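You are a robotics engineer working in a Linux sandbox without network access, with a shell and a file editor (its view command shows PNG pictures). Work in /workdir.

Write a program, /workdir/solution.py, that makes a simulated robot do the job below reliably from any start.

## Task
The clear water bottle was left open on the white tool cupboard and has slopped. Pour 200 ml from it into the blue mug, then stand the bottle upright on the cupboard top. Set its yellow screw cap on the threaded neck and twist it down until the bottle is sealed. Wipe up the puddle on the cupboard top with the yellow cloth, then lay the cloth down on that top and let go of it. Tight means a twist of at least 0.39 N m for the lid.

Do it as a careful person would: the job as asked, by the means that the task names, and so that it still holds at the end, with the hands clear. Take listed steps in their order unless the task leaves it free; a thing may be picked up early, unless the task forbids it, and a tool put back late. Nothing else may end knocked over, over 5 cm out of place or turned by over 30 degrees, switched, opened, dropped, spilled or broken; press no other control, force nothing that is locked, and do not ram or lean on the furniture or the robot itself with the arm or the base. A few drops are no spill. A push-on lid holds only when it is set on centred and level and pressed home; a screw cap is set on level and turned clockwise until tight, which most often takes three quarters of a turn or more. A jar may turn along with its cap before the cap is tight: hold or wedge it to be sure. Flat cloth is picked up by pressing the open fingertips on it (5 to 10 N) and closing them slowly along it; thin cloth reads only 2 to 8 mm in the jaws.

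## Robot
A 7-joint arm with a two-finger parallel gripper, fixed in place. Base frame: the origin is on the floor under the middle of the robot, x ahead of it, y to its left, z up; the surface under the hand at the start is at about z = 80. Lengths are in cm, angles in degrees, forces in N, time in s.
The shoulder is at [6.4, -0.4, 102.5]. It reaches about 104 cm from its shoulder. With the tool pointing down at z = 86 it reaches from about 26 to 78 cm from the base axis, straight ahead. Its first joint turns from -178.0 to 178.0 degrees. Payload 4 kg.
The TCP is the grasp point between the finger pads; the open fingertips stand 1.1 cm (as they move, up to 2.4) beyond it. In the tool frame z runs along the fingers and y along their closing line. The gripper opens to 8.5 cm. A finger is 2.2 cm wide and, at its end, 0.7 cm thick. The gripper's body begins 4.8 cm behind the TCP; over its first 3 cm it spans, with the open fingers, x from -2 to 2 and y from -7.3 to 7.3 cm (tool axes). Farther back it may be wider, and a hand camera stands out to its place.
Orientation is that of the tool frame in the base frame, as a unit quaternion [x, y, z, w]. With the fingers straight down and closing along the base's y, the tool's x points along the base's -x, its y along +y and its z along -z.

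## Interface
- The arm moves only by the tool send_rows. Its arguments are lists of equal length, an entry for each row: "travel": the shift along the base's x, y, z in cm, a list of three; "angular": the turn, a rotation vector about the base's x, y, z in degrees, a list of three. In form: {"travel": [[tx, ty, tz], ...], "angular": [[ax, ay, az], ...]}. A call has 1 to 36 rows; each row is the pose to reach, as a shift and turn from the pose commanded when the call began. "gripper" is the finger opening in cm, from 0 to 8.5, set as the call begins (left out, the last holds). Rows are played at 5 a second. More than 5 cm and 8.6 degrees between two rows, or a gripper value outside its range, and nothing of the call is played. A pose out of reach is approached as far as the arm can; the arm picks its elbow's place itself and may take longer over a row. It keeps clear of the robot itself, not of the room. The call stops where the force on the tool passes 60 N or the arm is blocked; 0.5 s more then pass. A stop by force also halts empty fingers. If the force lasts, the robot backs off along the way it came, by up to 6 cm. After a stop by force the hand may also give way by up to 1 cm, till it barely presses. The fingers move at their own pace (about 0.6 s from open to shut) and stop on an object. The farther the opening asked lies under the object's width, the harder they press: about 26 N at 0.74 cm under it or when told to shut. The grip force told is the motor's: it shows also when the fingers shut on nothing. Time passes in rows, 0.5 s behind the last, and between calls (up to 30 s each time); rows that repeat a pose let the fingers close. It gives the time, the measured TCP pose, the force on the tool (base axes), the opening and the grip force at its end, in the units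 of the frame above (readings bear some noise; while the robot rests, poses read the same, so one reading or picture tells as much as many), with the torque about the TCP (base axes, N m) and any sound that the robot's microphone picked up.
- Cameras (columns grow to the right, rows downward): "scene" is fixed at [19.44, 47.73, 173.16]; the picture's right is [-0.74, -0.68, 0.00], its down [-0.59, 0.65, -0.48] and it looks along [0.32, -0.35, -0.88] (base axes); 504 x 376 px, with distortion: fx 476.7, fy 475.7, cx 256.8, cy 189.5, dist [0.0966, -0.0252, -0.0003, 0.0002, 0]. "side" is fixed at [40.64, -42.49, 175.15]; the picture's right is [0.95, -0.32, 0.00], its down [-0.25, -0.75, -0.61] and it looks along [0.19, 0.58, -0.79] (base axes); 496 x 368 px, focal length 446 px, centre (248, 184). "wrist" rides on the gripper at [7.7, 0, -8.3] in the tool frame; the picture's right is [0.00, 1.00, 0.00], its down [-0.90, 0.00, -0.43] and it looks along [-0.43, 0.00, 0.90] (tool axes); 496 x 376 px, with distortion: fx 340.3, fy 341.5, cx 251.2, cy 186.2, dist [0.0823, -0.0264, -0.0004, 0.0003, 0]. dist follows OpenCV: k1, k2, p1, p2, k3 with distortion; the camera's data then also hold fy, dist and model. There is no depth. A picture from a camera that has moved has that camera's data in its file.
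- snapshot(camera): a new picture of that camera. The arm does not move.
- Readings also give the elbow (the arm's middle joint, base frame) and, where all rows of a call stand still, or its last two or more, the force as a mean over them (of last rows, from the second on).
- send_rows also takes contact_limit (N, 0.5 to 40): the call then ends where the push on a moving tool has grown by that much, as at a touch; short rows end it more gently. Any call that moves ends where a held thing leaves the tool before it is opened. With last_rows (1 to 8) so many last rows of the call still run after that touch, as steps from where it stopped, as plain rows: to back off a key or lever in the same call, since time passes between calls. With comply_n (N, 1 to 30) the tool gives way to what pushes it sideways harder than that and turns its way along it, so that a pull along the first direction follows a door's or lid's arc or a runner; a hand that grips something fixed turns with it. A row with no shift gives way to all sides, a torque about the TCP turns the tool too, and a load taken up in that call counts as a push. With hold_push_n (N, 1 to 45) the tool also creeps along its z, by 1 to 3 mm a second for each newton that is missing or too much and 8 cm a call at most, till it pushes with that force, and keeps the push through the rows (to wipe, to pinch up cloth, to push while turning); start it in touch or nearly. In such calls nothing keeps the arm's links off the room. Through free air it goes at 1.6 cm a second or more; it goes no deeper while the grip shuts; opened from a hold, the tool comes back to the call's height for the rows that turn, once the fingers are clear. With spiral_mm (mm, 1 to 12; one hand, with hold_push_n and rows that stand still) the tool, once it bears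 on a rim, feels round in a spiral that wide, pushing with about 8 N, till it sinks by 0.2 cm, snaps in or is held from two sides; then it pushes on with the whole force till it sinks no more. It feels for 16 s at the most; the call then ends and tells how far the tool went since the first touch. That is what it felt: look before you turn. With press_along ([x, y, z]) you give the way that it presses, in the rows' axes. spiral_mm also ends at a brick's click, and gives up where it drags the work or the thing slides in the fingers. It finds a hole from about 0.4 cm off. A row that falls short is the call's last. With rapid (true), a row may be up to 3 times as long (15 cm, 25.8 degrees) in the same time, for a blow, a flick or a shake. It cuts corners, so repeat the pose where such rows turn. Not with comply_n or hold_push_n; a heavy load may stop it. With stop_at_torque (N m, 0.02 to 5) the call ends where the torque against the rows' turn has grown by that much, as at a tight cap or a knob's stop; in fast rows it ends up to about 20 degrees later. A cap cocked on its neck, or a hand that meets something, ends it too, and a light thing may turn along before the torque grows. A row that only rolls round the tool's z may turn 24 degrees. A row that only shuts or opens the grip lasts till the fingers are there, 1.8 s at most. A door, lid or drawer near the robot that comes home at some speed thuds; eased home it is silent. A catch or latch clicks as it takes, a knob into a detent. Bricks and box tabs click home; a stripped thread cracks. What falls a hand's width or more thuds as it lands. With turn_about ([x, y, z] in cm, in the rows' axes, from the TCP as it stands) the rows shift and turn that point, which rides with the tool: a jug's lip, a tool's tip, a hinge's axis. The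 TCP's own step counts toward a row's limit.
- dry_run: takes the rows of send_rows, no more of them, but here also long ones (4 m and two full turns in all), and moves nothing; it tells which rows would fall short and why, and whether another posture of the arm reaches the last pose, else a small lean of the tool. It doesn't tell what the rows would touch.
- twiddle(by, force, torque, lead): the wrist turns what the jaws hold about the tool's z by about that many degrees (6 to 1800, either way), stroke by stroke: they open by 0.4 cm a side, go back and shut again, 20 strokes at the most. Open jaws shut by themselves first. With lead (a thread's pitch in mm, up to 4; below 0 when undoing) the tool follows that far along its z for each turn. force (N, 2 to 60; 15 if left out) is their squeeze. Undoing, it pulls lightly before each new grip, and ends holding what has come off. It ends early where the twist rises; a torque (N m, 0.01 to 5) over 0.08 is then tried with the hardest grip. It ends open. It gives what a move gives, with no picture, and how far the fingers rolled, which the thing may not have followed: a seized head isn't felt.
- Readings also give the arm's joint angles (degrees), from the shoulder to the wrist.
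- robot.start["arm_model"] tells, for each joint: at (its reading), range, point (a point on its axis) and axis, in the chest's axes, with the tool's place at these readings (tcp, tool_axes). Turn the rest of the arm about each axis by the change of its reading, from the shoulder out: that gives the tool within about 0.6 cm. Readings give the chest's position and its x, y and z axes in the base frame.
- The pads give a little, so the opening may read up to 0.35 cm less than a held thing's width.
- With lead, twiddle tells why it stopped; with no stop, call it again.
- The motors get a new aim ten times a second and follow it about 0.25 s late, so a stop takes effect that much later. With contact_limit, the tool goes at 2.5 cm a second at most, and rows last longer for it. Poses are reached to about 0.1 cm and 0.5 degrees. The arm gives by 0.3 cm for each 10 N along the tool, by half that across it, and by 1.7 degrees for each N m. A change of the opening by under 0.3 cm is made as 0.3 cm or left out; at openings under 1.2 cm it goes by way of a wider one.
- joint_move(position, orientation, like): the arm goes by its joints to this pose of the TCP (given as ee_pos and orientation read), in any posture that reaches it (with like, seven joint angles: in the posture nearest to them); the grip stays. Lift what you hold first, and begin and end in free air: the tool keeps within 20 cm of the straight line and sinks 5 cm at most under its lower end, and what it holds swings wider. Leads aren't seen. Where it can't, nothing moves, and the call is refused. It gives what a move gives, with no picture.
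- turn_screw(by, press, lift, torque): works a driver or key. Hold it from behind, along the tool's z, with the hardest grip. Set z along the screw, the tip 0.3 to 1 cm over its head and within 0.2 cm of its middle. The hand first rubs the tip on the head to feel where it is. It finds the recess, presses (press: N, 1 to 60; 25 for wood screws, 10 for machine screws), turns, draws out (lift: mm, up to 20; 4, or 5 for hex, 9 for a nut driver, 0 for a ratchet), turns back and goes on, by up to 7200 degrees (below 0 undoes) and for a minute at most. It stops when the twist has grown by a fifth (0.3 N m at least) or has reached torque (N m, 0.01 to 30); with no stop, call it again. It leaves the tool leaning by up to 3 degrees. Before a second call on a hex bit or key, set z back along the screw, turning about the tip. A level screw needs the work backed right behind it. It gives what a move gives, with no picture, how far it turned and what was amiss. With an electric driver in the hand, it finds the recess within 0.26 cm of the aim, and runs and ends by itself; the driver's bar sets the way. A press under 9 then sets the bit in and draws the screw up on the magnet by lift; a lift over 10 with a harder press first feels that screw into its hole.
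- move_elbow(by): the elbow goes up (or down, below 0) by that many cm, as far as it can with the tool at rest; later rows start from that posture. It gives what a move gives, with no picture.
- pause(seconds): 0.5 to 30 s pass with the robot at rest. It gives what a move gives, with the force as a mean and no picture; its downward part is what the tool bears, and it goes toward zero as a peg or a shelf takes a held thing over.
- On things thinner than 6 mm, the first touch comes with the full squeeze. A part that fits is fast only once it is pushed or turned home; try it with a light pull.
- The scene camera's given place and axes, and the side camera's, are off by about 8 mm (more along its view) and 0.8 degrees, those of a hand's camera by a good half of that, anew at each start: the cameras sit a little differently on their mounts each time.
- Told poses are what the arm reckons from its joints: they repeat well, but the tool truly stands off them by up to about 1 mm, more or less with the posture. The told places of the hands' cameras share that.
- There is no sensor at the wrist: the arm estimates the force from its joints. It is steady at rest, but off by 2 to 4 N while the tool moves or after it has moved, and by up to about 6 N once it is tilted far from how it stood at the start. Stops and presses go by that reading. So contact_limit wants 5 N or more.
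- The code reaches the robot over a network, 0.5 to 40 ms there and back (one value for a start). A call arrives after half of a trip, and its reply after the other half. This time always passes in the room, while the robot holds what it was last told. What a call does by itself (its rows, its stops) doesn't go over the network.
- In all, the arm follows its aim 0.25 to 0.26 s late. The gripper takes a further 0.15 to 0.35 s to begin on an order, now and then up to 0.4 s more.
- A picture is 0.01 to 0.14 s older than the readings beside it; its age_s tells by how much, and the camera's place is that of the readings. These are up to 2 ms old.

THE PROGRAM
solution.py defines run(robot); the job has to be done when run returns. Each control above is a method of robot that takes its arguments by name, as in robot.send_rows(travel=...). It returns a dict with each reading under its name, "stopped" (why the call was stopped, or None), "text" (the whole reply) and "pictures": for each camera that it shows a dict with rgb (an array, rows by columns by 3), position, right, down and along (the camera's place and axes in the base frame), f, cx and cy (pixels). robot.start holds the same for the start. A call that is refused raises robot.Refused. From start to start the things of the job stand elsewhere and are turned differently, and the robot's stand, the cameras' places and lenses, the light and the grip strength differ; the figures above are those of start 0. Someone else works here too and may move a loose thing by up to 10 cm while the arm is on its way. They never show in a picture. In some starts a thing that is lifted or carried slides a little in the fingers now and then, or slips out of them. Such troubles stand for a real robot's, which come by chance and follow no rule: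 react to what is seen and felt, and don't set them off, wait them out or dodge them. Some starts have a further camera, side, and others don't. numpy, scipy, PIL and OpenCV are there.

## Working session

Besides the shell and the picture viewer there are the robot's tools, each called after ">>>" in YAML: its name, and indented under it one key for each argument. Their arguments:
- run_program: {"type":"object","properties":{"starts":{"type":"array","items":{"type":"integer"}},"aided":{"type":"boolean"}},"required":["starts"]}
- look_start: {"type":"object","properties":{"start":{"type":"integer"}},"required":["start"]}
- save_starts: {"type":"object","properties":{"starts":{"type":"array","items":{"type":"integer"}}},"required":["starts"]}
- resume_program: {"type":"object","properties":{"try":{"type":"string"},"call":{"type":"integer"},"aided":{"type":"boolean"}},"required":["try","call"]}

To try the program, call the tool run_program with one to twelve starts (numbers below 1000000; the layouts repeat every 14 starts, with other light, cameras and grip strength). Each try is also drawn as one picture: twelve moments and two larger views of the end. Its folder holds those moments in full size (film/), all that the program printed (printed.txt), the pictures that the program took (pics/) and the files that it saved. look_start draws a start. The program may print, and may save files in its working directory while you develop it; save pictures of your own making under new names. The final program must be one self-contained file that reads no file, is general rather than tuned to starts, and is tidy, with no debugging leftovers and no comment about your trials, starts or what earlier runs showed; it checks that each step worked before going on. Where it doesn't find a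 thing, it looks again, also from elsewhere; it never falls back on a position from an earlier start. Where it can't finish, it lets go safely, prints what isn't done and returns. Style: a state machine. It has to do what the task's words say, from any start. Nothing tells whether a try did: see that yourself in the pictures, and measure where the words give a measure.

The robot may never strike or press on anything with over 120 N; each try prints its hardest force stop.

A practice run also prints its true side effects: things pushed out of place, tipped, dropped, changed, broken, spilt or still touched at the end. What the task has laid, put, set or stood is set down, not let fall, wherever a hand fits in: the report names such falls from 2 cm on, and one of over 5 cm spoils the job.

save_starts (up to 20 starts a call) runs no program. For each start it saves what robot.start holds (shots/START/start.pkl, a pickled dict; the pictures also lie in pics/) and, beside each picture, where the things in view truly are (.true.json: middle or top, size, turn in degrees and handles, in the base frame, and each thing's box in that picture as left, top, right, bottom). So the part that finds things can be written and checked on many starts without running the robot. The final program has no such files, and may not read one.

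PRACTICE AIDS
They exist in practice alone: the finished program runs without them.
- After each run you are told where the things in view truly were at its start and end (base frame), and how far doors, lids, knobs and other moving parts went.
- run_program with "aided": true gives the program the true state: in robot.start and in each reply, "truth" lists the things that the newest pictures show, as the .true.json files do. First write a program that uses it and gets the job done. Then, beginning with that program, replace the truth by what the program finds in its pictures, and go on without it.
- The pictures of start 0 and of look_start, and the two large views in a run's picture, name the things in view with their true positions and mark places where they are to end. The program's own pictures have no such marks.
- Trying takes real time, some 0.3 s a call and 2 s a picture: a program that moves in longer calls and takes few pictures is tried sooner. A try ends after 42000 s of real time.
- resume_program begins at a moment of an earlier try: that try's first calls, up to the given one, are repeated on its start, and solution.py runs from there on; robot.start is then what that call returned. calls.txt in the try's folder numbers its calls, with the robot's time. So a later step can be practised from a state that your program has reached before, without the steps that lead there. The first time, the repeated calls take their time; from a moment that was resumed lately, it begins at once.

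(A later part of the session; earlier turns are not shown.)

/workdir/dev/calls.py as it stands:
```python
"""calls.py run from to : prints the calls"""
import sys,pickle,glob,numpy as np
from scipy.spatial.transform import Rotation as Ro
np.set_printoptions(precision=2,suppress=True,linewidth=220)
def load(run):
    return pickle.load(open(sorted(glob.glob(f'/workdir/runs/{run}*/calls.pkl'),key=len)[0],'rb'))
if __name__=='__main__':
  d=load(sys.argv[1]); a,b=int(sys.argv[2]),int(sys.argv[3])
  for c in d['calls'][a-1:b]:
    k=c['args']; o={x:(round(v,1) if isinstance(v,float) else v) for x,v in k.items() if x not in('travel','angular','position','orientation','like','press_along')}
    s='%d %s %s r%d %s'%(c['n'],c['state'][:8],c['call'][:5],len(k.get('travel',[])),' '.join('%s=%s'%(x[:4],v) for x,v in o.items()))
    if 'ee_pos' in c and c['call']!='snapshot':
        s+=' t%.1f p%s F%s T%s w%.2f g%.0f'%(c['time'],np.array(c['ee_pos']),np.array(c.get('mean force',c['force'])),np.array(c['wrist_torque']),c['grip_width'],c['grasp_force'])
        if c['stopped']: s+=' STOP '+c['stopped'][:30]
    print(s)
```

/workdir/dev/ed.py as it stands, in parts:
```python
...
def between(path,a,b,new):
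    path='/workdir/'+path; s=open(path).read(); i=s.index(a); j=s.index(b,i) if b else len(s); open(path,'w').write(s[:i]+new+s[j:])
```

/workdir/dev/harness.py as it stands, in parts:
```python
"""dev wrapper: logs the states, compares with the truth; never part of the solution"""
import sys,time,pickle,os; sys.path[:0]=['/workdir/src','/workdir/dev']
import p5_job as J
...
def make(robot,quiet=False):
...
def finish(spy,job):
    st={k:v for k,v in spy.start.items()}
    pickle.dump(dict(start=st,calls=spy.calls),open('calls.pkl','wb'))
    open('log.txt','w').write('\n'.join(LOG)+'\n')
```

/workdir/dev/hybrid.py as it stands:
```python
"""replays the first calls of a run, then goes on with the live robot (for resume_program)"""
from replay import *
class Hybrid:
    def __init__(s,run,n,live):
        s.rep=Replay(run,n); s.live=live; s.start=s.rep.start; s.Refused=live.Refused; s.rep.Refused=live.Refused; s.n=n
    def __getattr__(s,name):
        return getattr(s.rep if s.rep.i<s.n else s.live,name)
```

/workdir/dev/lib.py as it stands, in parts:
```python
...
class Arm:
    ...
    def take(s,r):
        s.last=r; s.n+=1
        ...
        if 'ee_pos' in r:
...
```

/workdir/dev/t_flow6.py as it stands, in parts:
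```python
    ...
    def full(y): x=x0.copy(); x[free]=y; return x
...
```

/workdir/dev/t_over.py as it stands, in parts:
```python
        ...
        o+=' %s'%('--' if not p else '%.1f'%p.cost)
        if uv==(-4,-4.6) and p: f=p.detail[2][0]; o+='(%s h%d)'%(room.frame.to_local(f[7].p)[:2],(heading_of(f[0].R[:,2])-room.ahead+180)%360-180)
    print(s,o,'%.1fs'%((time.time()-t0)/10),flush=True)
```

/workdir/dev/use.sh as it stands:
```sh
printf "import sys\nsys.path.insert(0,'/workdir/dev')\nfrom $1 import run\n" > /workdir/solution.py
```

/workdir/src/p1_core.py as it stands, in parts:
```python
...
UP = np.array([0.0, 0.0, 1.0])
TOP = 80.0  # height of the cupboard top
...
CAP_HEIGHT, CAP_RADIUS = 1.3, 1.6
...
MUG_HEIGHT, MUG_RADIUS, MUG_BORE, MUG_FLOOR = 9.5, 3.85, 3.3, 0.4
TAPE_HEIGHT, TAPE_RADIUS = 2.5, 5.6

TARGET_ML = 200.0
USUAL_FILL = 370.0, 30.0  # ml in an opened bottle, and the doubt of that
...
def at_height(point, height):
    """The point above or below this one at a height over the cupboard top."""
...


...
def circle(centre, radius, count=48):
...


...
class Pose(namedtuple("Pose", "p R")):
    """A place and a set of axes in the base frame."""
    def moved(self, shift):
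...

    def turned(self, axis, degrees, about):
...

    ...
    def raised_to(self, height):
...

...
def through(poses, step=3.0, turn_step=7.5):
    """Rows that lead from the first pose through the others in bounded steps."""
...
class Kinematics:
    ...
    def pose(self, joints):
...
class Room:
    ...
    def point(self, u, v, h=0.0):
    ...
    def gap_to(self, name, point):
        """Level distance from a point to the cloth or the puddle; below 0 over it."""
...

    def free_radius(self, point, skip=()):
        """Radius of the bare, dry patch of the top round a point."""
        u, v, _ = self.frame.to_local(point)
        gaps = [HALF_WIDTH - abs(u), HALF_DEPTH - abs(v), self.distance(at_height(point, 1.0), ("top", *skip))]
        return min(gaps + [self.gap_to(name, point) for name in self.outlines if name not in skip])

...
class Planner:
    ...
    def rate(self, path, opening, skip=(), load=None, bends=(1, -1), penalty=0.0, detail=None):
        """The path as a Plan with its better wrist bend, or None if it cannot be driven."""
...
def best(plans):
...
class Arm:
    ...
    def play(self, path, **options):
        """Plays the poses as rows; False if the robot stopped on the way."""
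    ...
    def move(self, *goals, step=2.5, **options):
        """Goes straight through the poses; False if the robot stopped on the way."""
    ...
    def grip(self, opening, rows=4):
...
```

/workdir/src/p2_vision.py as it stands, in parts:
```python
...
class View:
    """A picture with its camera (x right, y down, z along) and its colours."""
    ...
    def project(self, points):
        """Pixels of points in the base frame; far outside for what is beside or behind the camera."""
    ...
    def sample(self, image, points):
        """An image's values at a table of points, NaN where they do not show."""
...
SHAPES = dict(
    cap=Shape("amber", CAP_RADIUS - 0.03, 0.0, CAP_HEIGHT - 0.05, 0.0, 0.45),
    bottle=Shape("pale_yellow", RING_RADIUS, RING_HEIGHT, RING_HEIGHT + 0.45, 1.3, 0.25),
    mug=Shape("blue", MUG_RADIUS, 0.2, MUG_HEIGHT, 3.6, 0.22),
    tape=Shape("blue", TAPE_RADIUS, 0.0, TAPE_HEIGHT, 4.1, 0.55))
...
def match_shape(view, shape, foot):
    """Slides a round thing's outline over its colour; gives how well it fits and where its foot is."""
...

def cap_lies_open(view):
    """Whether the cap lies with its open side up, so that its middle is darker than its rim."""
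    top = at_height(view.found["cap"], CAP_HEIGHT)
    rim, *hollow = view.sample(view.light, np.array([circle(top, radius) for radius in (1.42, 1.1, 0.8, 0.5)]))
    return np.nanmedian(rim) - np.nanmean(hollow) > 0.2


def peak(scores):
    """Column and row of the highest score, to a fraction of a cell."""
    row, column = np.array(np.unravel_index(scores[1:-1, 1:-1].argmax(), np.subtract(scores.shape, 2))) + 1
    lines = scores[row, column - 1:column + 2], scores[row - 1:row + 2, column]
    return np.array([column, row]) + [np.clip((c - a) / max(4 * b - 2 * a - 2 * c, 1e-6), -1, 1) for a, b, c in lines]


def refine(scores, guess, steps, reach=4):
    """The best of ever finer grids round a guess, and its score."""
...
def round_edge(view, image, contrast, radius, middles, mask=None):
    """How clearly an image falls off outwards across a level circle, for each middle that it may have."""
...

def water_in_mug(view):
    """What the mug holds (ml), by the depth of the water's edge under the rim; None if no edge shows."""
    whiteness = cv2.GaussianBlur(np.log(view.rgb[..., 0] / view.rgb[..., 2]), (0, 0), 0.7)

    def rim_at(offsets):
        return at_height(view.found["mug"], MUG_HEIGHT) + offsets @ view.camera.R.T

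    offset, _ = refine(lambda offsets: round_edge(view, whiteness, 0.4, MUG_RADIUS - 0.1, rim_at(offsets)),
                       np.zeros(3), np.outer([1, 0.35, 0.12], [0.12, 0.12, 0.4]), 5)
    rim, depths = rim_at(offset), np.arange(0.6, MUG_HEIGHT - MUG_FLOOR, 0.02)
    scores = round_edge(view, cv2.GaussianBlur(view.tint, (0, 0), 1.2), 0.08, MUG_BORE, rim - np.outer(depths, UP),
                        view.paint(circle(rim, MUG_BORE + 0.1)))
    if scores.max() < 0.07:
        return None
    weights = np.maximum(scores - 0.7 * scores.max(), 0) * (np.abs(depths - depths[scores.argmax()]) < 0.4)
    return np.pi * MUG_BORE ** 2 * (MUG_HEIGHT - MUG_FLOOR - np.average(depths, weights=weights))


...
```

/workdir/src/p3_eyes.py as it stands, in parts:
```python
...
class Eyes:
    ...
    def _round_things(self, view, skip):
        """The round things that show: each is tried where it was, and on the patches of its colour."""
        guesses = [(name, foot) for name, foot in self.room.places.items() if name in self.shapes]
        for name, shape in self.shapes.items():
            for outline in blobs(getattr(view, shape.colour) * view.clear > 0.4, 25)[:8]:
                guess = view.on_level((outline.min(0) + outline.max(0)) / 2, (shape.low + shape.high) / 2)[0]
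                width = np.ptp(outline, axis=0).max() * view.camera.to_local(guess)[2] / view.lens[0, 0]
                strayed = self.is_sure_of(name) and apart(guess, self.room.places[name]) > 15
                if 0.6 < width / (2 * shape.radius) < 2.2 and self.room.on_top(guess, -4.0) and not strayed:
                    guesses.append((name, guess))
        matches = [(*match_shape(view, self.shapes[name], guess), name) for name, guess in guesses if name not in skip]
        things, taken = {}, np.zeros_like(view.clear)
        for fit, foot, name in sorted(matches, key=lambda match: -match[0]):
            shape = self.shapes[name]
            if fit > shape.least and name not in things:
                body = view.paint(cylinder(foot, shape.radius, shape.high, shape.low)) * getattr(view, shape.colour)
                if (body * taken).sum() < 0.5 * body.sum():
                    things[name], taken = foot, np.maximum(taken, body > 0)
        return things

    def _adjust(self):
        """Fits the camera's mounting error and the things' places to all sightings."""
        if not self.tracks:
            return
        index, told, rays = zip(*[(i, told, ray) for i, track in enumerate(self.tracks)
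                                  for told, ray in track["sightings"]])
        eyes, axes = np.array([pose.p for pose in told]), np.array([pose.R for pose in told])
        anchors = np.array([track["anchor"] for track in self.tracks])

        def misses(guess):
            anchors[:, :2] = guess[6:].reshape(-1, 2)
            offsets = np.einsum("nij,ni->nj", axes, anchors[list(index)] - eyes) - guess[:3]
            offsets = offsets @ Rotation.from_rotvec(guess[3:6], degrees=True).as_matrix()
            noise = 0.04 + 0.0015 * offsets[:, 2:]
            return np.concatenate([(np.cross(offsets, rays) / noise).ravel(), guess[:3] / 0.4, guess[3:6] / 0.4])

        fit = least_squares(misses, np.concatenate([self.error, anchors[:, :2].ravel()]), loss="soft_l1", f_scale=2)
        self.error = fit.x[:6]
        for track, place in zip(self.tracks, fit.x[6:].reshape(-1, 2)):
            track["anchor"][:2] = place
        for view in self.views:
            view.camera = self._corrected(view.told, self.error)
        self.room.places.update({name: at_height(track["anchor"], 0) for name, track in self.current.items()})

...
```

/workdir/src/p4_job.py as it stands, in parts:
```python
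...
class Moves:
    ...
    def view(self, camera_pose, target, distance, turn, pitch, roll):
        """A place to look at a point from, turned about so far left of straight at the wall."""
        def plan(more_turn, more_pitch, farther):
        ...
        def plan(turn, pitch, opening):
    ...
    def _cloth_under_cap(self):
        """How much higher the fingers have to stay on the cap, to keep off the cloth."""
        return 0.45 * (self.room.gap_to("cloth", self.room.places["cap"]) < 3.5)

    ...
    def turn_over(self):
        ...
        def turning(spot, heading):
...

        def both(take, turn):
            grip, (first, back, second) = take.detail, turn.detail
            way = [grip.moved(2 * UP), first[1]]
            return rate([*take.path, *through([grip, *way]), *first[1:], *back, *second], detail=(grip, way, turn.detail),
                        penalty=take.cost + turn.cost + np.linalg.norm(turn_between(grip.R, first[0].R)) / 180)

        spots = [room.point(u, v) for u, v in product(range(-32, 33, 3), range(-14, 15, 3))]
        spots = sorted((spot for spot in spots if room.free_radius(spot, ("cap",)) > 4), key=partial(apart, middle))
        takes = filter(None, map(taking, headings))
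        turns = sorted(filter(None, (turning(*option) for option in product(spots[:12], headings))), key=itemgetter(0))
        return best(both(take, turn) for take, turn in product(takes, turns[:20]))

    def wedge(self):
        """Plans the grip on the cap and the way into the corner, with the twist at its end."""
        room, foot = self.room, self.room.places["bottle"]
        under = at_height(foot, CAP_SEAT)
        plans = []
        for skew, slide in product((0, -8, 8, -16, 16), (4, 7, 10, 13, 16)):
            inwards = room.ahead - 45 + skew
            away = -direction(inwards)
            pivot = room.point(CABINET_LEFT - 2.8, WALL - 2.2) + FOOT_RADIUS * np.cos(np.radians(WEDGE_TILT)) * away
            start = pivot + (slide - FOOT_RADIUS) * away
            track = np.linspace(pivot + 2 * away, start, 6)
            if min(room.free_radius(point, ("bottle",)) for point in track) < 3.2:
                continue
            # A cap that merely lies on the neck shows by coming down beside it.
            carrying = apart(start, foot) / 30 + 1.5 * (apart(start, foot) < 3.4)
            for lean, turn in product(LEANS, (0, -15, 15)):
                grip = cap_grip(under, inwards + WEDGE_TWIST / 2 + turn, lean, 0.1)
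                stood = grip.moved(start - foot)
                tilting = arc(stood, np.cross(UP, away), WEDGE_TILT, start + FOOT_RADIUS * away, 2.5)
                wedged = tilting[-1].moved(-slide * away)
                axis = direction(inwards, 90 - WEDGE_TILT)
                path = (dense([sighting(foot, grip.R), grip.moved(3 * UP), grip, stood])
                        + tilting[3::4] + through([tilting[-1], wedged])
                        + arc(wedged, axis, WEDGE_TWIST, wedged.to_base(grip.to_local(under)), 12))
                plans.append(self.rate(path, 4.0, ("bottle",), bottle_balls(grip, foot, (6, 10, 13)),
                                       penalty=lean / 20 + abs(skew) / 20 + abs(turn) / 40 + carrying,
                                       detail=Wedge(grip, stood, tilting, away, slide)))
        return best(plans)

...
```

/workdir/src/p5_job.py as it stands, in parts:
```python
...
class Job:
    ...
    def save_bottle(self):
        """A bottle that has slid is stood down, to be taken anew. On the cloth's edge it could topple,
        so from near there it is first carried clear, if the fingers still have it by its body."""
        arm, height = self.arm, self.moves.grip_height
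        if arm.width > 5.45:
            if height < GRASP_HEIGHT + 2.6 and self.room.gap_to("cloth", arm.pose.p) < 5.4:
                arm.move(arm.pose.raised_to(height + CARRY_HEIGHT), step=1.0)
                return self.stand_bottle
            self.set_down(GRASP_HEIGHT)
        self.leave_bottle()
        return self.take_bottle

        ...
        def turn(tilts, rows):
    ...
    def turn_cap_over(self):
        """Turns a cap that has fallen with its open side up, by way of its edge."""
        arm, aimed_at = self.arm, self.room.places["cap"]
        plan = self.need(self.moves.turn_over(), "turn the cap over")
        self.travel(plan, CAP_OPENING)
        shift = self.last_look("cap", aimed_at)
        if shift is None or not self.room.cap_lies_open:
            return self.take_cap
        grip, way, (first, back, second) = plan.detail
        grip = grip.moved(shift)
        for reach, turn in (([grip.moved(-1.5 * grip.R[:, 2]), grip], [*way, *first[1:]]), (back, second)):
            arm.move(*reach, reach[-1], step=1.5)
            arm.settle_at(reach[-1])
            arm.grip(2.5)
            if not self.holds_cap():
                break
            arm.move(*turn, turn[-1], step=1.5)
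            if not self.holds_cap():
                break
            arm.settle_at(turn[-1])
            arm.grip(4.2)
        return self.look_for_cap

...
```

```bash
cd /workdir; python3 - <<'E'
import sys; sys.path.insert(0,'dev'); from ed import *
between('src/p4_job.py','''        def both(take, turn):''','''    def wedge(self):''','''        def both(take, turn):
            grip, (first, back, second) = take.detail, turn.detail
            first = [*through([grip, grip.moved(2 * UP), first[1]]), *first[2:]]
            return rate([*take.path, *first, *back, *second], detail=(grip, first, back, second),
                        penalty=take.cost + turn.cost + len(first) / 25)

        spots = [room.point(u, v) for u, v in product(range(-32, 15, 3), range(-14, 15, 3))]
        spots = [spot for spot in spots if room.free_radius(spot, ("cap",)) > 4]
        turns = sorted(filter(None, (turning(*option) for option in product(spots, headings))), key=itemgetter(0))
        return best(both(take, turn) for take, turn in product(filter(None, map(taking, headings)), turns[:20]))

''')
sub('src/p5_job.py','''        grip, way, (first, back, second) = plan.detail
''','''        grip, first, back, second = plan.detail
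''')
sub('src/p5_job.py','[*way, *first[1:]]),','first),')
sub('dev/t_over.py','f=p.detail[2][0]','f=p.detail[3]')
E
python3 dev/t_over.py 0 2 4 6 > /tmp/a.txt & python3 dev/t_over.py 8 9 10 12 > /tmp/b.txt; wait; cat /tmp/a.txt /tmp/b.txt
cat > dev/exp_drop.py <<'E'
"""drops the cap on purpose a few times, and lets the job recover"""
from hybrid import *
import json
def run(robot):
    C=json.load(open('/workdir/dev/drop.json'))
    spy,job=make(Hybrid(C['run'],C['n'],robot)); arm,room=job.arm,job.room
    job.VISITS=40; drops=list(C['drops']); set_cap=job.set_cap
    def dropping():
        if not drops: return set_cap if C.get('go_on') else None
        u,v,h=drops.pop(0); goal=Pose(room.point(u,v,h+2.1),arm.pose.R)
        arm.move(goal.raised_to(arm.pose.height),goal); arm.grip(3.5); arm.grip(2.5); LOG.append('   dropped at %s'%([u,v,h],))
        return job.put_cap_back
    dropping.__name__='dropping'; job.set_cap=dropping
    if C.get('go_on'):
        def again():
            if not drops: job.set_cap=set_cap
            return dropping()
        again.__name__='dropping'; job.set_cap=again
    try: job.run()
    finally:
        finish(spy,job); print(' / '.join(l.split(' #')[0] for l in LOG if not l.startswith(' ')))
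E
echo '{"run":"054_start1034","n":108,"drops":[[-4,-5,20],[-10,-1,22],[-18,-3,15]]}' > dev/drop.json; sh dev/use.sh exp_drop
```

```text
0  1.8([-4. -8.] h60) 3.0 2.7 -- 2.1 2.5 -- 2.1 -- 2.2 1.5s
2  1.8([ -5. -14.] h-135) 2.3 2.1 -- 1.9 2.5 -- 1.9 -- 1.6 1.1s
4  2.2([-4. -8.] h60) 5.3 3.1 -- 2.5 4.4 -- 2.4 -- 2.5 1.5s
6  1.9([-4. -8.] h60) 2.8 2.7 -- 2.3 4.0 -- 2.2 -- 2.3 1.3s
8  1.8([ -5. -14.] h-135) 2.3 2.2 -- 1.9 2.7 -- 1.7 -- 1.5 1.3s
9  1.5([-4. -8.] h60) 2.5 2.3 -- 2.0 3.5 -- 1.9 -- 2.0 1.3s
10  2.2([-4. -8.] h60) 5.2 3.1 -- 2.5 2.9 -- 2.4 -- 2.5 1.5s
12  1.4([-4. -8.] h60) 2.6 2.3 -- 1.8 2.2 -- 1.8 -- 1.9 1.6s
```

>>> resume_program:
  try: "054_start1034"
  call: 108
  aided: true

```text
start 1034: the program ran to its end; ended at 272 s after 59 calls; force stops 0; side effects: water bottle/cap was dropped, not set down; picture: runs/056_start1034/film.png
truly, at the start (base frame, cm): water bottle middle [66.9, 33.7, 90.6], turned -79.0 degrees; mug middle [51.1, 48.4, 84.7], turned 36.0 degrees; tool cupboard top top [68.3, 14.6, 80.0], turned -45.0 degrees; microfibre cloth middle [46.0, 26.5, 80.3], its own corners [[62.4, 26.3, 80.5], [46.9, 42.5, 80.3], [30.5, 26.9, 80.4], [46.0, 10.7, 80.3]], 100% lying open
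truly, at the end (base frame, cm): water bottle middle [62.6, 33.1, 90.6], turned 16.0 degrees; mug middle [51.1, 48.4, 84.7], turned 36.0 degrees; tool cupboard top top [68.3, 14.6, 80.0], turned -45.0 degrees; microfibre cloth middle [46.0, 26.5, 80.3], its own corners [[62.4, 26.3, 80.5], [46.9, 42.5, 80.3], [30.5, 26.9, 80.4], [46.0, 10.7, 80.3]], 100% lying open; top left parts cabinet drawer middle [76.1, 21.7, 103.4], slid to 0.0 (shut 0.0, open 12.5); top second parts cabinet drawer middle [82.9, 14.8, 103.4], slid to 0.0 (shut 0.0, open 12.5); top third parts cabinet drawer middle [89.8, 8.0, 103.4], slid to 0.0 (shut 0.0, open 12.5); nut middle [75.2, 19.2, 91.3], turned -110.0 degrees; middle left parts cabinet drawer middle [76.1, 21.7, 93.7], slid to 0.0 (shut 0.0, open 12.5); middle second parts cabinet drawer middle [82.9, 14.8, 93.7], slid to 0.0 (shut 0.0, open 12.5); washer middle [82.1, 12.3, 91.0], turned -110.0 degrees; masking tape middle [76.4, -8.5, 81.2], turned 135.0 degrees
truly, parts that move: top left parts cabinet drawer slides from 0 (shut) to 125 (open) mm: 0 at the start, 0 to 0 on the way, 0 at the end; middle left parts cabinet drawer slides from 0 (shut) to 125 (open) mm: 0 at the start, 0 to 0 on the way, 0 at the end; top second parts cabinet drawer slides from 0 (shut) to 125 (open) mm: 0 at the start, 0 to 0 on the way, 0 at the end; middle second parts cabinet drawer slides from 0 (shut) to 125 (open) mm: 0 at the start, 0 to 0 on the way, 0 at the end; bottom left parts cabinet drawer slides from 0 (shut) to 125 (open) mm: 0 at the start, 0 to 0 on the way, 0 at the end; top third parts cabinet drawer slides from 0 (shut) to 125 (open) mm: 0 at the start, 0 to 0 on the way, 0 at the end; bottom second parts cabinet drawer slides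 from 0 (shut) to 125 (open) mm: 0 at the start, 0 to 0 on the way, 0 at the end; middle third parts cabinet drawer slides from 0 (shut) to 125 (open) mm: 0 at the start, 0 to 0 on the way, 0 at the end
The mug holds 212 ml.
Stopped: the cap is nowhere to be seen.
Not done: seal the bottle, wipe up the puddle, lay the cloth down.
survey / take_bottle / save_bottle / take_bottle / pour / stand_bottle / check_mug / take_bottle / pour / stand_bottle / check_mug / take_cap / put_cap_back / look_for_cap / take_cap / put_cap_back / look_for_cap / take_cap / put_cap_back / look_for_cap
```

```bash
cd /workdir; tail -22 runs/056_start1034/log.txt | cut -c1-150 | grep -v '^   *\(File\|try\|\^\)'; python3 - <<'E'
import sys; sys.path.insert(0,'dev'); from calls import load
print([c['n'] for c in load('056_start1034')['calls'] if c['call']=='snapshot' and c['n']>108])
E
cat dev/pics.py
```

```text
   dropped at [-4, -5, 20]
put_cap_back #120-119 t=186 cpu=0 | mug 0.32 tape 0.20 bottle 0.24
look_for_cap #120-124 t=194 cpu=0 | mug 0.32 tape 0.20 bottle 0.24 cap 0.09
take_cap #125-131 t=206 cpu=0 | mug 0.31 tape 0.20 bottle 0.24
   dropped at [-10, -1, 22]
put_cap_back #135-134 t=210 cpu=0 | mug 0.31 tape 0.20 bottle 0.24
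look_for_cap #135-139 t=217 cpu=0 | mug 0.31 tape 0.20 bottle 0.24 cap 0.06
take_cap #140-146 t=227 cpu=0 | mug 0.31 tape 0.21 bottle 0.23
   dropped at [-18, -3, 15]
put_cap_back #150-149 t=233 cpu=0 | mug 0.31 tape 0.21 bottle 0.23
   Traceback (most recent call last):
p1_core.Stuck: the cap is nowhere to be seen

look_for_cap #150-166 t=269 cpu=2 | mug 0.32 tape 0.19 bottle 0.17 cap 0.47
[112, 115, 124, 127, 130, 139, 142, 145, 154, 156, 158, 161, 164, 166]
"""pics.py run name scale cols n n n : montage of the snapshots at these calls"""
import sys,cv2,numpy as np
from calls import load
d=load(sys.argv[1]); sc=float(sys.argv[3]); cols=int(sys.argv[4]); ims=[]
for n in map(int,sys.argv[5:]):
    c=d['calls'][n-1]; im=np.ascontiguousarray(np.asarray(c['pic']['rgb'])[...,::-1]); im=cv2.resize(im,(int(496*sc),int(376*sc)),interpolation=cv2.INTER_CUBIC)
    cv2.putText(im,str(n),(4,16),0,0.55,(0,0,255),2); ims.append(im)
while len(ims)%cols: ims.append(ims[0]*0)
cv2.imwrite('/workdir/view/%s.png'%sys.argv[2],np.vstack([np.hstack(ims[i:i+cols]) for i in range(0,len(ims),cols)]))
```

```bash
cd /workdir; python3 dev/pics.py 056_start1034 a 0.75 4 124 139 142 154 156 158 161 164
```

```text
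(no output)
```

View /workdir/view/a.png

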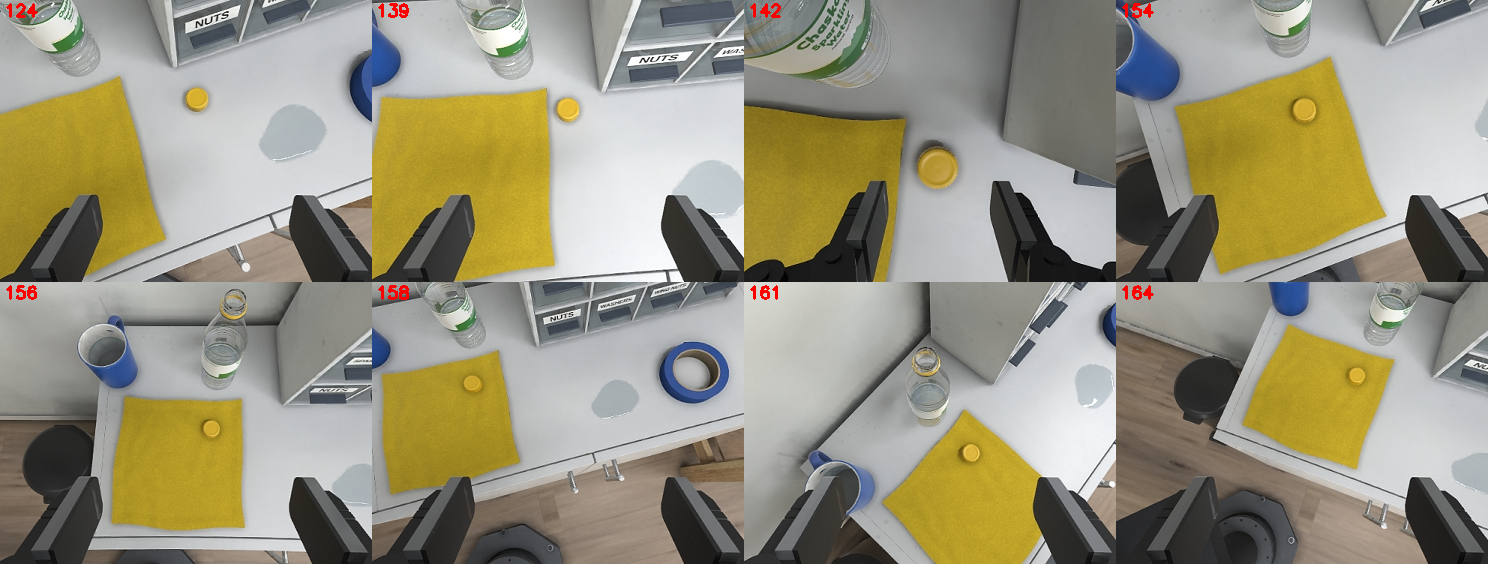

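```bash
cd /workdir; cat > /tmp/t.py <<'E'
import sys,pickle; sys.path[:0]=['/workdir/dev','/workdir/src']
from p5_job import *; from calls import load
cs=load('056_start1034')['calls']; ims=[]
for n in (154,156,158,161,164):
    c=cs[n-1]; v=View(c['pic']); foot=at_height(c['truth']['lid']['centre'],0); x,y=v.project(foot+.7*UP).astype(int); s=np.s_[y-35:y+35,x-35:x+35]
    hue=cv2.GaussianBlur(np.log(v.rgb[...,0]/v.rgb[...,1]),(0,0),1.0); m=np.median(hue[v.yellow>.9]); l=v.light-np.median(v.light[s]); b=np.log(v.rgb[...,2]/v.rgb[...,0]); b=cv2.GaussianBlur(b-np.median(b[s]),(0,0),1)
    g=lambda a:np.repeat(np.uint8(np.clip(a[s],0,255))[...,None],3,2)
    ims.append(cv2.resize(np.vstack([np.uint8(v.rgb[s][...,::-1].clip(0,255)),g(v.amber*255),g((hue-m)*2000+100),g(l*400+128),g(b*200+128)]),None,fx=2.4,fy=2.4)); print(n,c['truth']['lid']['centre'],match_shape(v,SHAPES['cap'],foot))
cv2.imwrite('/workdir/view/a.png',np.hstack(ims))
E
python3 /tmp/t.py
```

```text
154 [53.9, 26.3, 81.2] (np.float32(0.17479712), array([53.79, 26.56, 80.  ]))
156 [53.9, 26.3, 81.2] (np.float32(0.18257618), array([54.12, 26.49, 80.  ]))
158 [53.9, 26.3, 81.2] (np.float32(0.0990352), array([53.98, 26.05, 80.  ]))
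161 [53.9, 26.3, 81.2] (np.float32(0.08607793), array([53.61, 26.58, 80.  ]))
164 [53.9, 26.3, 81.2] (np.float32(0.16676593), array([54.43, 26.57, 80.  ]))
```

View /workdir/view/a.png

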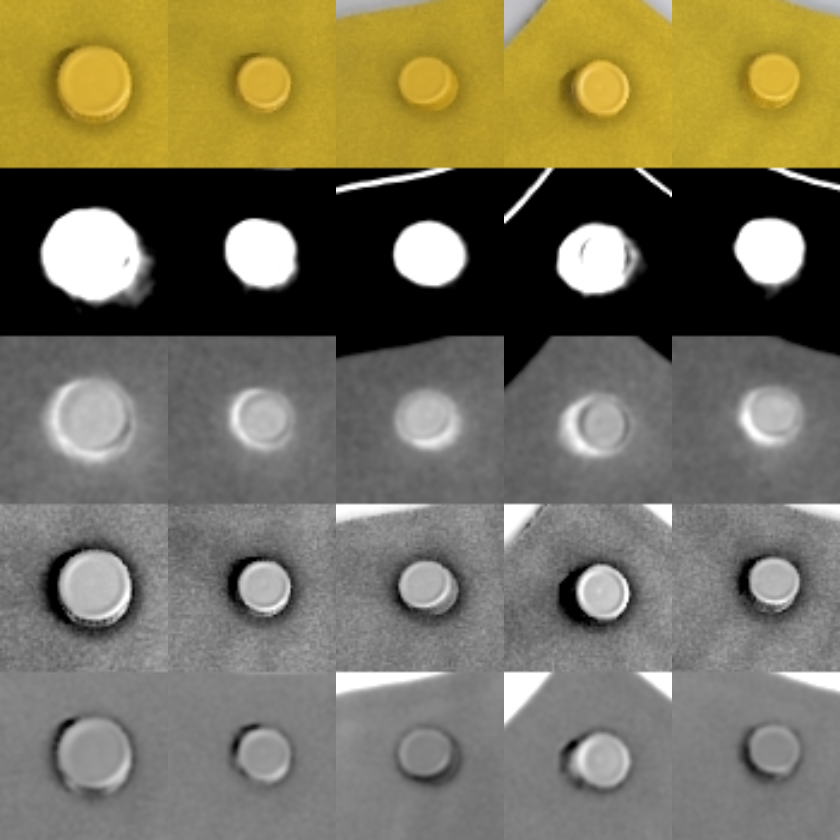

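```bash
cd /workdir; python3 - <<'E'
import sys; sys.path.insert(0,'dev'); from ed import *
sub('src/p1_core.py','TAPE_HEIGHT, TAPE_RADIUS = 2.5, 5.6\n','TAPE_HEIGHT, TAPE_RADIUS = 2.5, 5.6\nCLOTH_HEIGHT = 0.5\n')
between('src/p2_vision.py','def cap_lies_open(view):','def peak(scores):','')
sub('src/p2_vision.py','''def water_in_mug(view):''','''def match_cap_on_cloth(view, foot):
    """On the cloth the cap's shadow shares its hue, so it is found by its bright top edge; gives fit and foot."""
    def scores(places):
        tops = np.column_stack([places, np.full(len(places), TOP + CLOTH_HEIGHT + CAP_HEIGHT)])
        return round_edge(view, view.light, 0.08, CAP_RADIUS - 0.07, tops)

    place, fit = refine(scores, foot[:2], (0.15, 0.04), 7)
    return fit, at_height(place, 0)


def cap_lies_open(view, raised):
    """Whether the cap, so far above the top, lies open side up: then its middle is darker than its rim."""
    top = at_height(view.found["cap"], raised + CAP_HEIGHT)
    rim, *hollow = view.sample(view.light, np.array([circle(top, radius) for radius in (1.42, 1.1, 0.8, 0.5)]))
    return np.nanmedian(rim) - np.nanmean(hollow) > 0.2


def water_in_mug(view):''')
sub('src/p3_eyes.py','cap_lies_open(view)','cap_lies_open(view, CLOTH_HEIGHT * self.room.on_cloth(view.found["cap"]))')
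sub('src/p3_eyes.py','''        matches = [(*match_shape(view, self.shapes[name], guess), name) for name, guess in guesses if name not in skip]
''','''        matches = [(*self._match(view, name, guess), name) for name, guess in guesses if name not in skip]
''')
sub('src/p3_eyes.py','''    def _adjust(self):''','''    def _match(self, view, name, guess):
        if name == "cap" and self.room.on_cloth(guess):
            return match_cap_on_cloth(view, guess)
        return match_shape(view, self.shapes[name], guess)

    def _adjust(self):''')
sub('src/p1_core.py','''    def free_radius(self''','''    def on_cloth(self, point, margin=0.0):
        return self.gap_to("cloth", point) < margin

    def free_radius(self''')
sub('src/p4_job.py','return 0.45 * (self.room.gap_to("cloth", self.room.places["cap"]) < 3.5)','return CLOTH_HEIGHT * self.room.on_cloth(self.room.places["cap"], 3.5)')
sub('src/p5_job.py','self.room.gap_to("cloth", arm.pose.p) < 5.4:','self.room.on_cloth(arm.pose.p, 5.4):')
sub('dev/exp_drop.py','arm.move(goal.raised_to(arm.pose.height),goal); arm.grip(3.5);','low=goal.moved(-8*UP); arm.move(goal.raised_to(arm.pose.height),low); arm.play(through([low,goal.turned(goal.R[:,1],C.get("spin",0),goal.p)],2),gripper=3.5);')
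E
grep -n "note(\|\.look(" src/*.py | head -20
cat > /tmp/t.py <<'E'
import sys,pickle; sys.path[:0]=['/workdir/dev','/workdir/src']
from p5_job import *; from calls import load
np.set_printoptions(precision=2,suppress=True)
cs=load('056_start1034')['calls']; rng=np.random.default_rng(0)
for n in (154,156,158,161,164):
    c=cs[n-1]; v=View(c['pic']); foot=at_height(c['truth']['lid']['centre'],0); f,p=match_cap_on_cloth(v,foot+[.4,-.3,0]); v.found['cap']=p
    print(n,f,p-foot,cap_lies_open(v,.5),'elsewhere',max(match_cap_on_cloth(v,np.array([46,26.5,80])+[*rng.uniform(-5,4,2),0])[0] for _ in range(30)))
E
python3 /tmp/t.py
```

```text
src/p1_core.py:386:        self._note(robot.start)
src/p1_core.py:388:    def _note(self, reply):
src/p1_core.py:405:            self._note(self.robot.send_rows(
src/p1_core.py:433:        self._note(self.robot.pause(seconds=seconds))
src/p1_core.py:437:        self._note(self.robot.joint_move(position=pose.p.tolist(), like=joints.tolist(),
src/p3_eyes.py:45:        self.note(view, skip)
src/p3_eyes.py:48:    def note(self, view, skip=()):
src/p5_job.py:85:        return self.eyes.look()
src/p5_job.py:101:        if name not in self.eyes.look().found:
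src/p5_job.py:107:        if name not in self.eyes.look().found and not self.confirmed:
src/p5_job.py:393:        view = self.eyes.look(skip=("cap",))
154 0.9845592 [ 0.14 -0.34  0.  ] False elsewhere 0.18381855
156 0.9906009 [ 0.36 -0.37  0.  ] False elsewhere 0.16443849
158 0.9715364 [ 0.17 -0.56  0.  ] False elsewhere 0.20961663
161 0.99713874 [-0.28 -0.45  0.  ] False elsewhere 0.21451306
164 0.9877716 [ 0.66 -0.19  0.  ] False elsewhere 0.21140365
```

```bash
cd /workdir; echo '{"run":"056_start1034","n":149,"spin":15,"drops":[[-4,-5,20],[-10,-1,22],[-18,-3,15],[-4,-6,22],[-17,-6,22],[-6,-4,24]]}' > dev/drop.json
```

```text
(no output)
```

>>> resume_program:
  try: "056_start1034"
  call: 149
  aided: true

```text
start 1034: the program ran to its end; ended at 452 s after 98 calls; force stops 0; side effects: water bottle/cap was dropped, not set down; picture: runs/057_start1034/film.png
truly, at the start (base frame, cm): water bottle middle [66.9, 33.7, 90.6], turned -79.0 degrees; mug middle [51.1, 48.4, 84.7], turned 36.0 degrees; tool cupboard top top [68.3, 14.6, 80.0], turned -45.0 degrees; microfibre cloth middle [46.0, 26.5, 80.3], its own corners [[62.4, 26.3, 80.5], [46.9, 42.5, 80.3], [30.5, 26.9, 80.4], [46.0, 10.7, 80.3]], 100% lying open
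truly, at the end (base frame, cm): water bottle middle [62.6, 33.1, 90.6], turned 16.0 degrees; mug middle [51.1, 48.4, 84.7], turned 36.0 degrees; tool cupboard top top [68.3, 14.6, 80.0], turned -45.0 degrees; microfibre cloth middle [46.0, 26.5, 80.3], its own corners [[62.4, 26.3, 80.5], [46.9, 42.5, 80.3], [30.5, 26.9, 80.4], [46.0, 10.7, 80.3]], 100% lying open; top left parts cabinet drawer middle [76.1, 21.7, 103.4], slid to 0.0 (shut 0.0, open 12.5); top second parts cabinet drawer middle [82.9, 14.8, 103.4], slid to 0.0 (shut 0.0, open 12.5); top third parts cabinet drawer middle [89.8, 8.0, 103.4], slid to 0.0 (shut 0.0, open 12.5); nut middle [75.2, 19.2, 91.3], turned -110.0 degrees; middle left parts cabinet drawer middle [76.1, 21.7, 93.7], slid to 0.0 (shut 0.0, open 12.5); middle second parts cabinet drawer middle [82.9, 14.8, 93.7], slid to 0.0 (shut 0.0, open 12.5); washer middle [82.1, 12.3, 91.0], turned -110.0 degrees; masking tape middle [76.4, -8.5, 81.2], turned 135.0 degrees
truly, parts that move: middle left parts cabinet drawer slides from 0 (shut) to 125 (open) mm: 0 at the start, 0 to 0 on the way, 0 at the end; top left parts cabinet drawer slides from 0 (shut) to 125 (open) mm: 0 at the start, 0 to 0 on the way, 0 at the end; bottom left parts cabinet drawer slides from 0 (shut) to 125 (open) mm: 0 at the start, 0 to 0 on the way, 0 at the end; middle second parts cabinet drawer slides from 0 (shut) to 125 (open) mm: 0 at the start, 0 to 0 on the way, 0 at the end; top second parts cabinet drawer slides from 0 (shut) to 125 (open) mm: 0 at the start, 0 to 0 on the way, 0 at the end; bottom second parts cabinet drawer slides from 0 (shut) to 125 (open) mm: 0 at the start, 0 to 0 on the way, 0 at the end; middle third parts cabinet drawer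 slides from 0 (shut) to 125 (open) mm: 0 at the start, 0 to 0 on the way, 0 at the end; top third parts cabinet drawer slides from 0 (shut) to 125 (open) mm: 0 at the start, 0 to 0 on the way, 0 at the end
The mug holds 212 ml.
Stopped: the cap is nowhere to be seen.
Not done: seal the bottle, wipe up the puddle, lay the cloth down.
survey / take_bottle / save_bottle / take_bottle / pour / stand_bottle / check_mug / take_bottle / pour / stand_bottle / check_mug / take_cap / put_cap_back / look_for_cap / take_cap / put_cap_back / look_for_cap / take_cap / put_cap_back / look_for_cap / take_cap / turn_cap_over / look_for_cap / take_cap / put_cap_back / look_for_cap / take_cap / turn_cap_over / look_for_cap / take_cap / turn_cap_over / look_for_cap / take_cap / put_cap_back / look_for_cap
```

```bash
cd /workdir; tail -32 runs/057_start1034/log.txt | cut -c1-150 | grep -v '^   *\(File\|try\|\^\|~\|self\|raise\)'; L=$(python3 - <<'E'
import sys; sys.path.insert(0,'dev'); from calls import load
print(*[c['n'] for c in load('057_start1034')['calls'] if c['call']=='snapshot' and c['n']>149][:16])
E
); python3 dev/pics.py 057_start1034 a 0.75 4 $L
```

```text
take_cap #140-146 t=227 cpu=0 | mug 0.31 tape 0.21 bottle 0.23
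   dropped at [-18, -3, 15]
put_cap_back #150-149 t=233 cpu=0 | mug 0.31 tape 0.21 bottle 0.23
look_for_cap #150-154 t=249 cpu=0 | mug 0.31 tape 0.21 bottle 0.23 cap 14.33
take_cap #155-154 t=249 cpu=0 | mug 0.31 tape 0.21 bottle 0.23 cap 14.33
turn_cap_over #155-167 t=287 cpu=2 | mug 0.30 tape 0.20 bottle 0.20 cap 4.31
look_for_cap #168-172 t=295 cpu=0 | mug 0.30 tape 0.20 bottle 0.20 cap 0.16
take_cap #173-179 t=306 cpu=0 | mug 0.30 tape 0.21 bottle 0.20
   dropped at [-4, -6, 22]
put_cap_back #183-182 t=311 cpu=0 | mug 0.30 tape 0.21 bottle 0.20
look_for_cap #183-187 t=319 cpu=0 | mug 0.30 tape 0.21 bottle 0.20 cap 1.71
take_cap #188-187 t=319 cpu=0 | mug 0.30 tape 0.21 bottle 0.20 cap 1.71
turn_cap_over #188-198 t=350 cpu=2 | mug 0.29 tape 0.20 bottle 0.19 cap 0.73
look_for_cap #199-203 t=358 cpu=0 | mug 0.29 tape 0.20 bottle 0.19 cap 1.47
take_cap #204-203 t=358 cpu=0 | mug 0.29 tape 0.20 bottle 0.19 cap 1.47
turn_cap_over #204-214 t=390 cpu=2 | mug 0.28 tape 0.19 bottle 0.17 cap 2.29
look_for_cap #215-219 t=398 cpu=0 | mug 0.28 tape 0.19 bottle 0.17 cap 0.11
take_cap #220-226 t=408 cpu=0 | mug 0.28 tape 0.20 bottle 0.16
   dropped at [-17, -6, 22]
put_cap_back #230-229 t=414 cpu=0 | mug 0.28 tape 0.20 bottle 0.16
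   Traceback (most recent call last):
p1_core.Stuck: the cap is nowhere to be seen

look_for_cap #230-246 t=449 cpu=2 | mug 0.29 tape 0.16 bottle 0.15 cap 7.55
```

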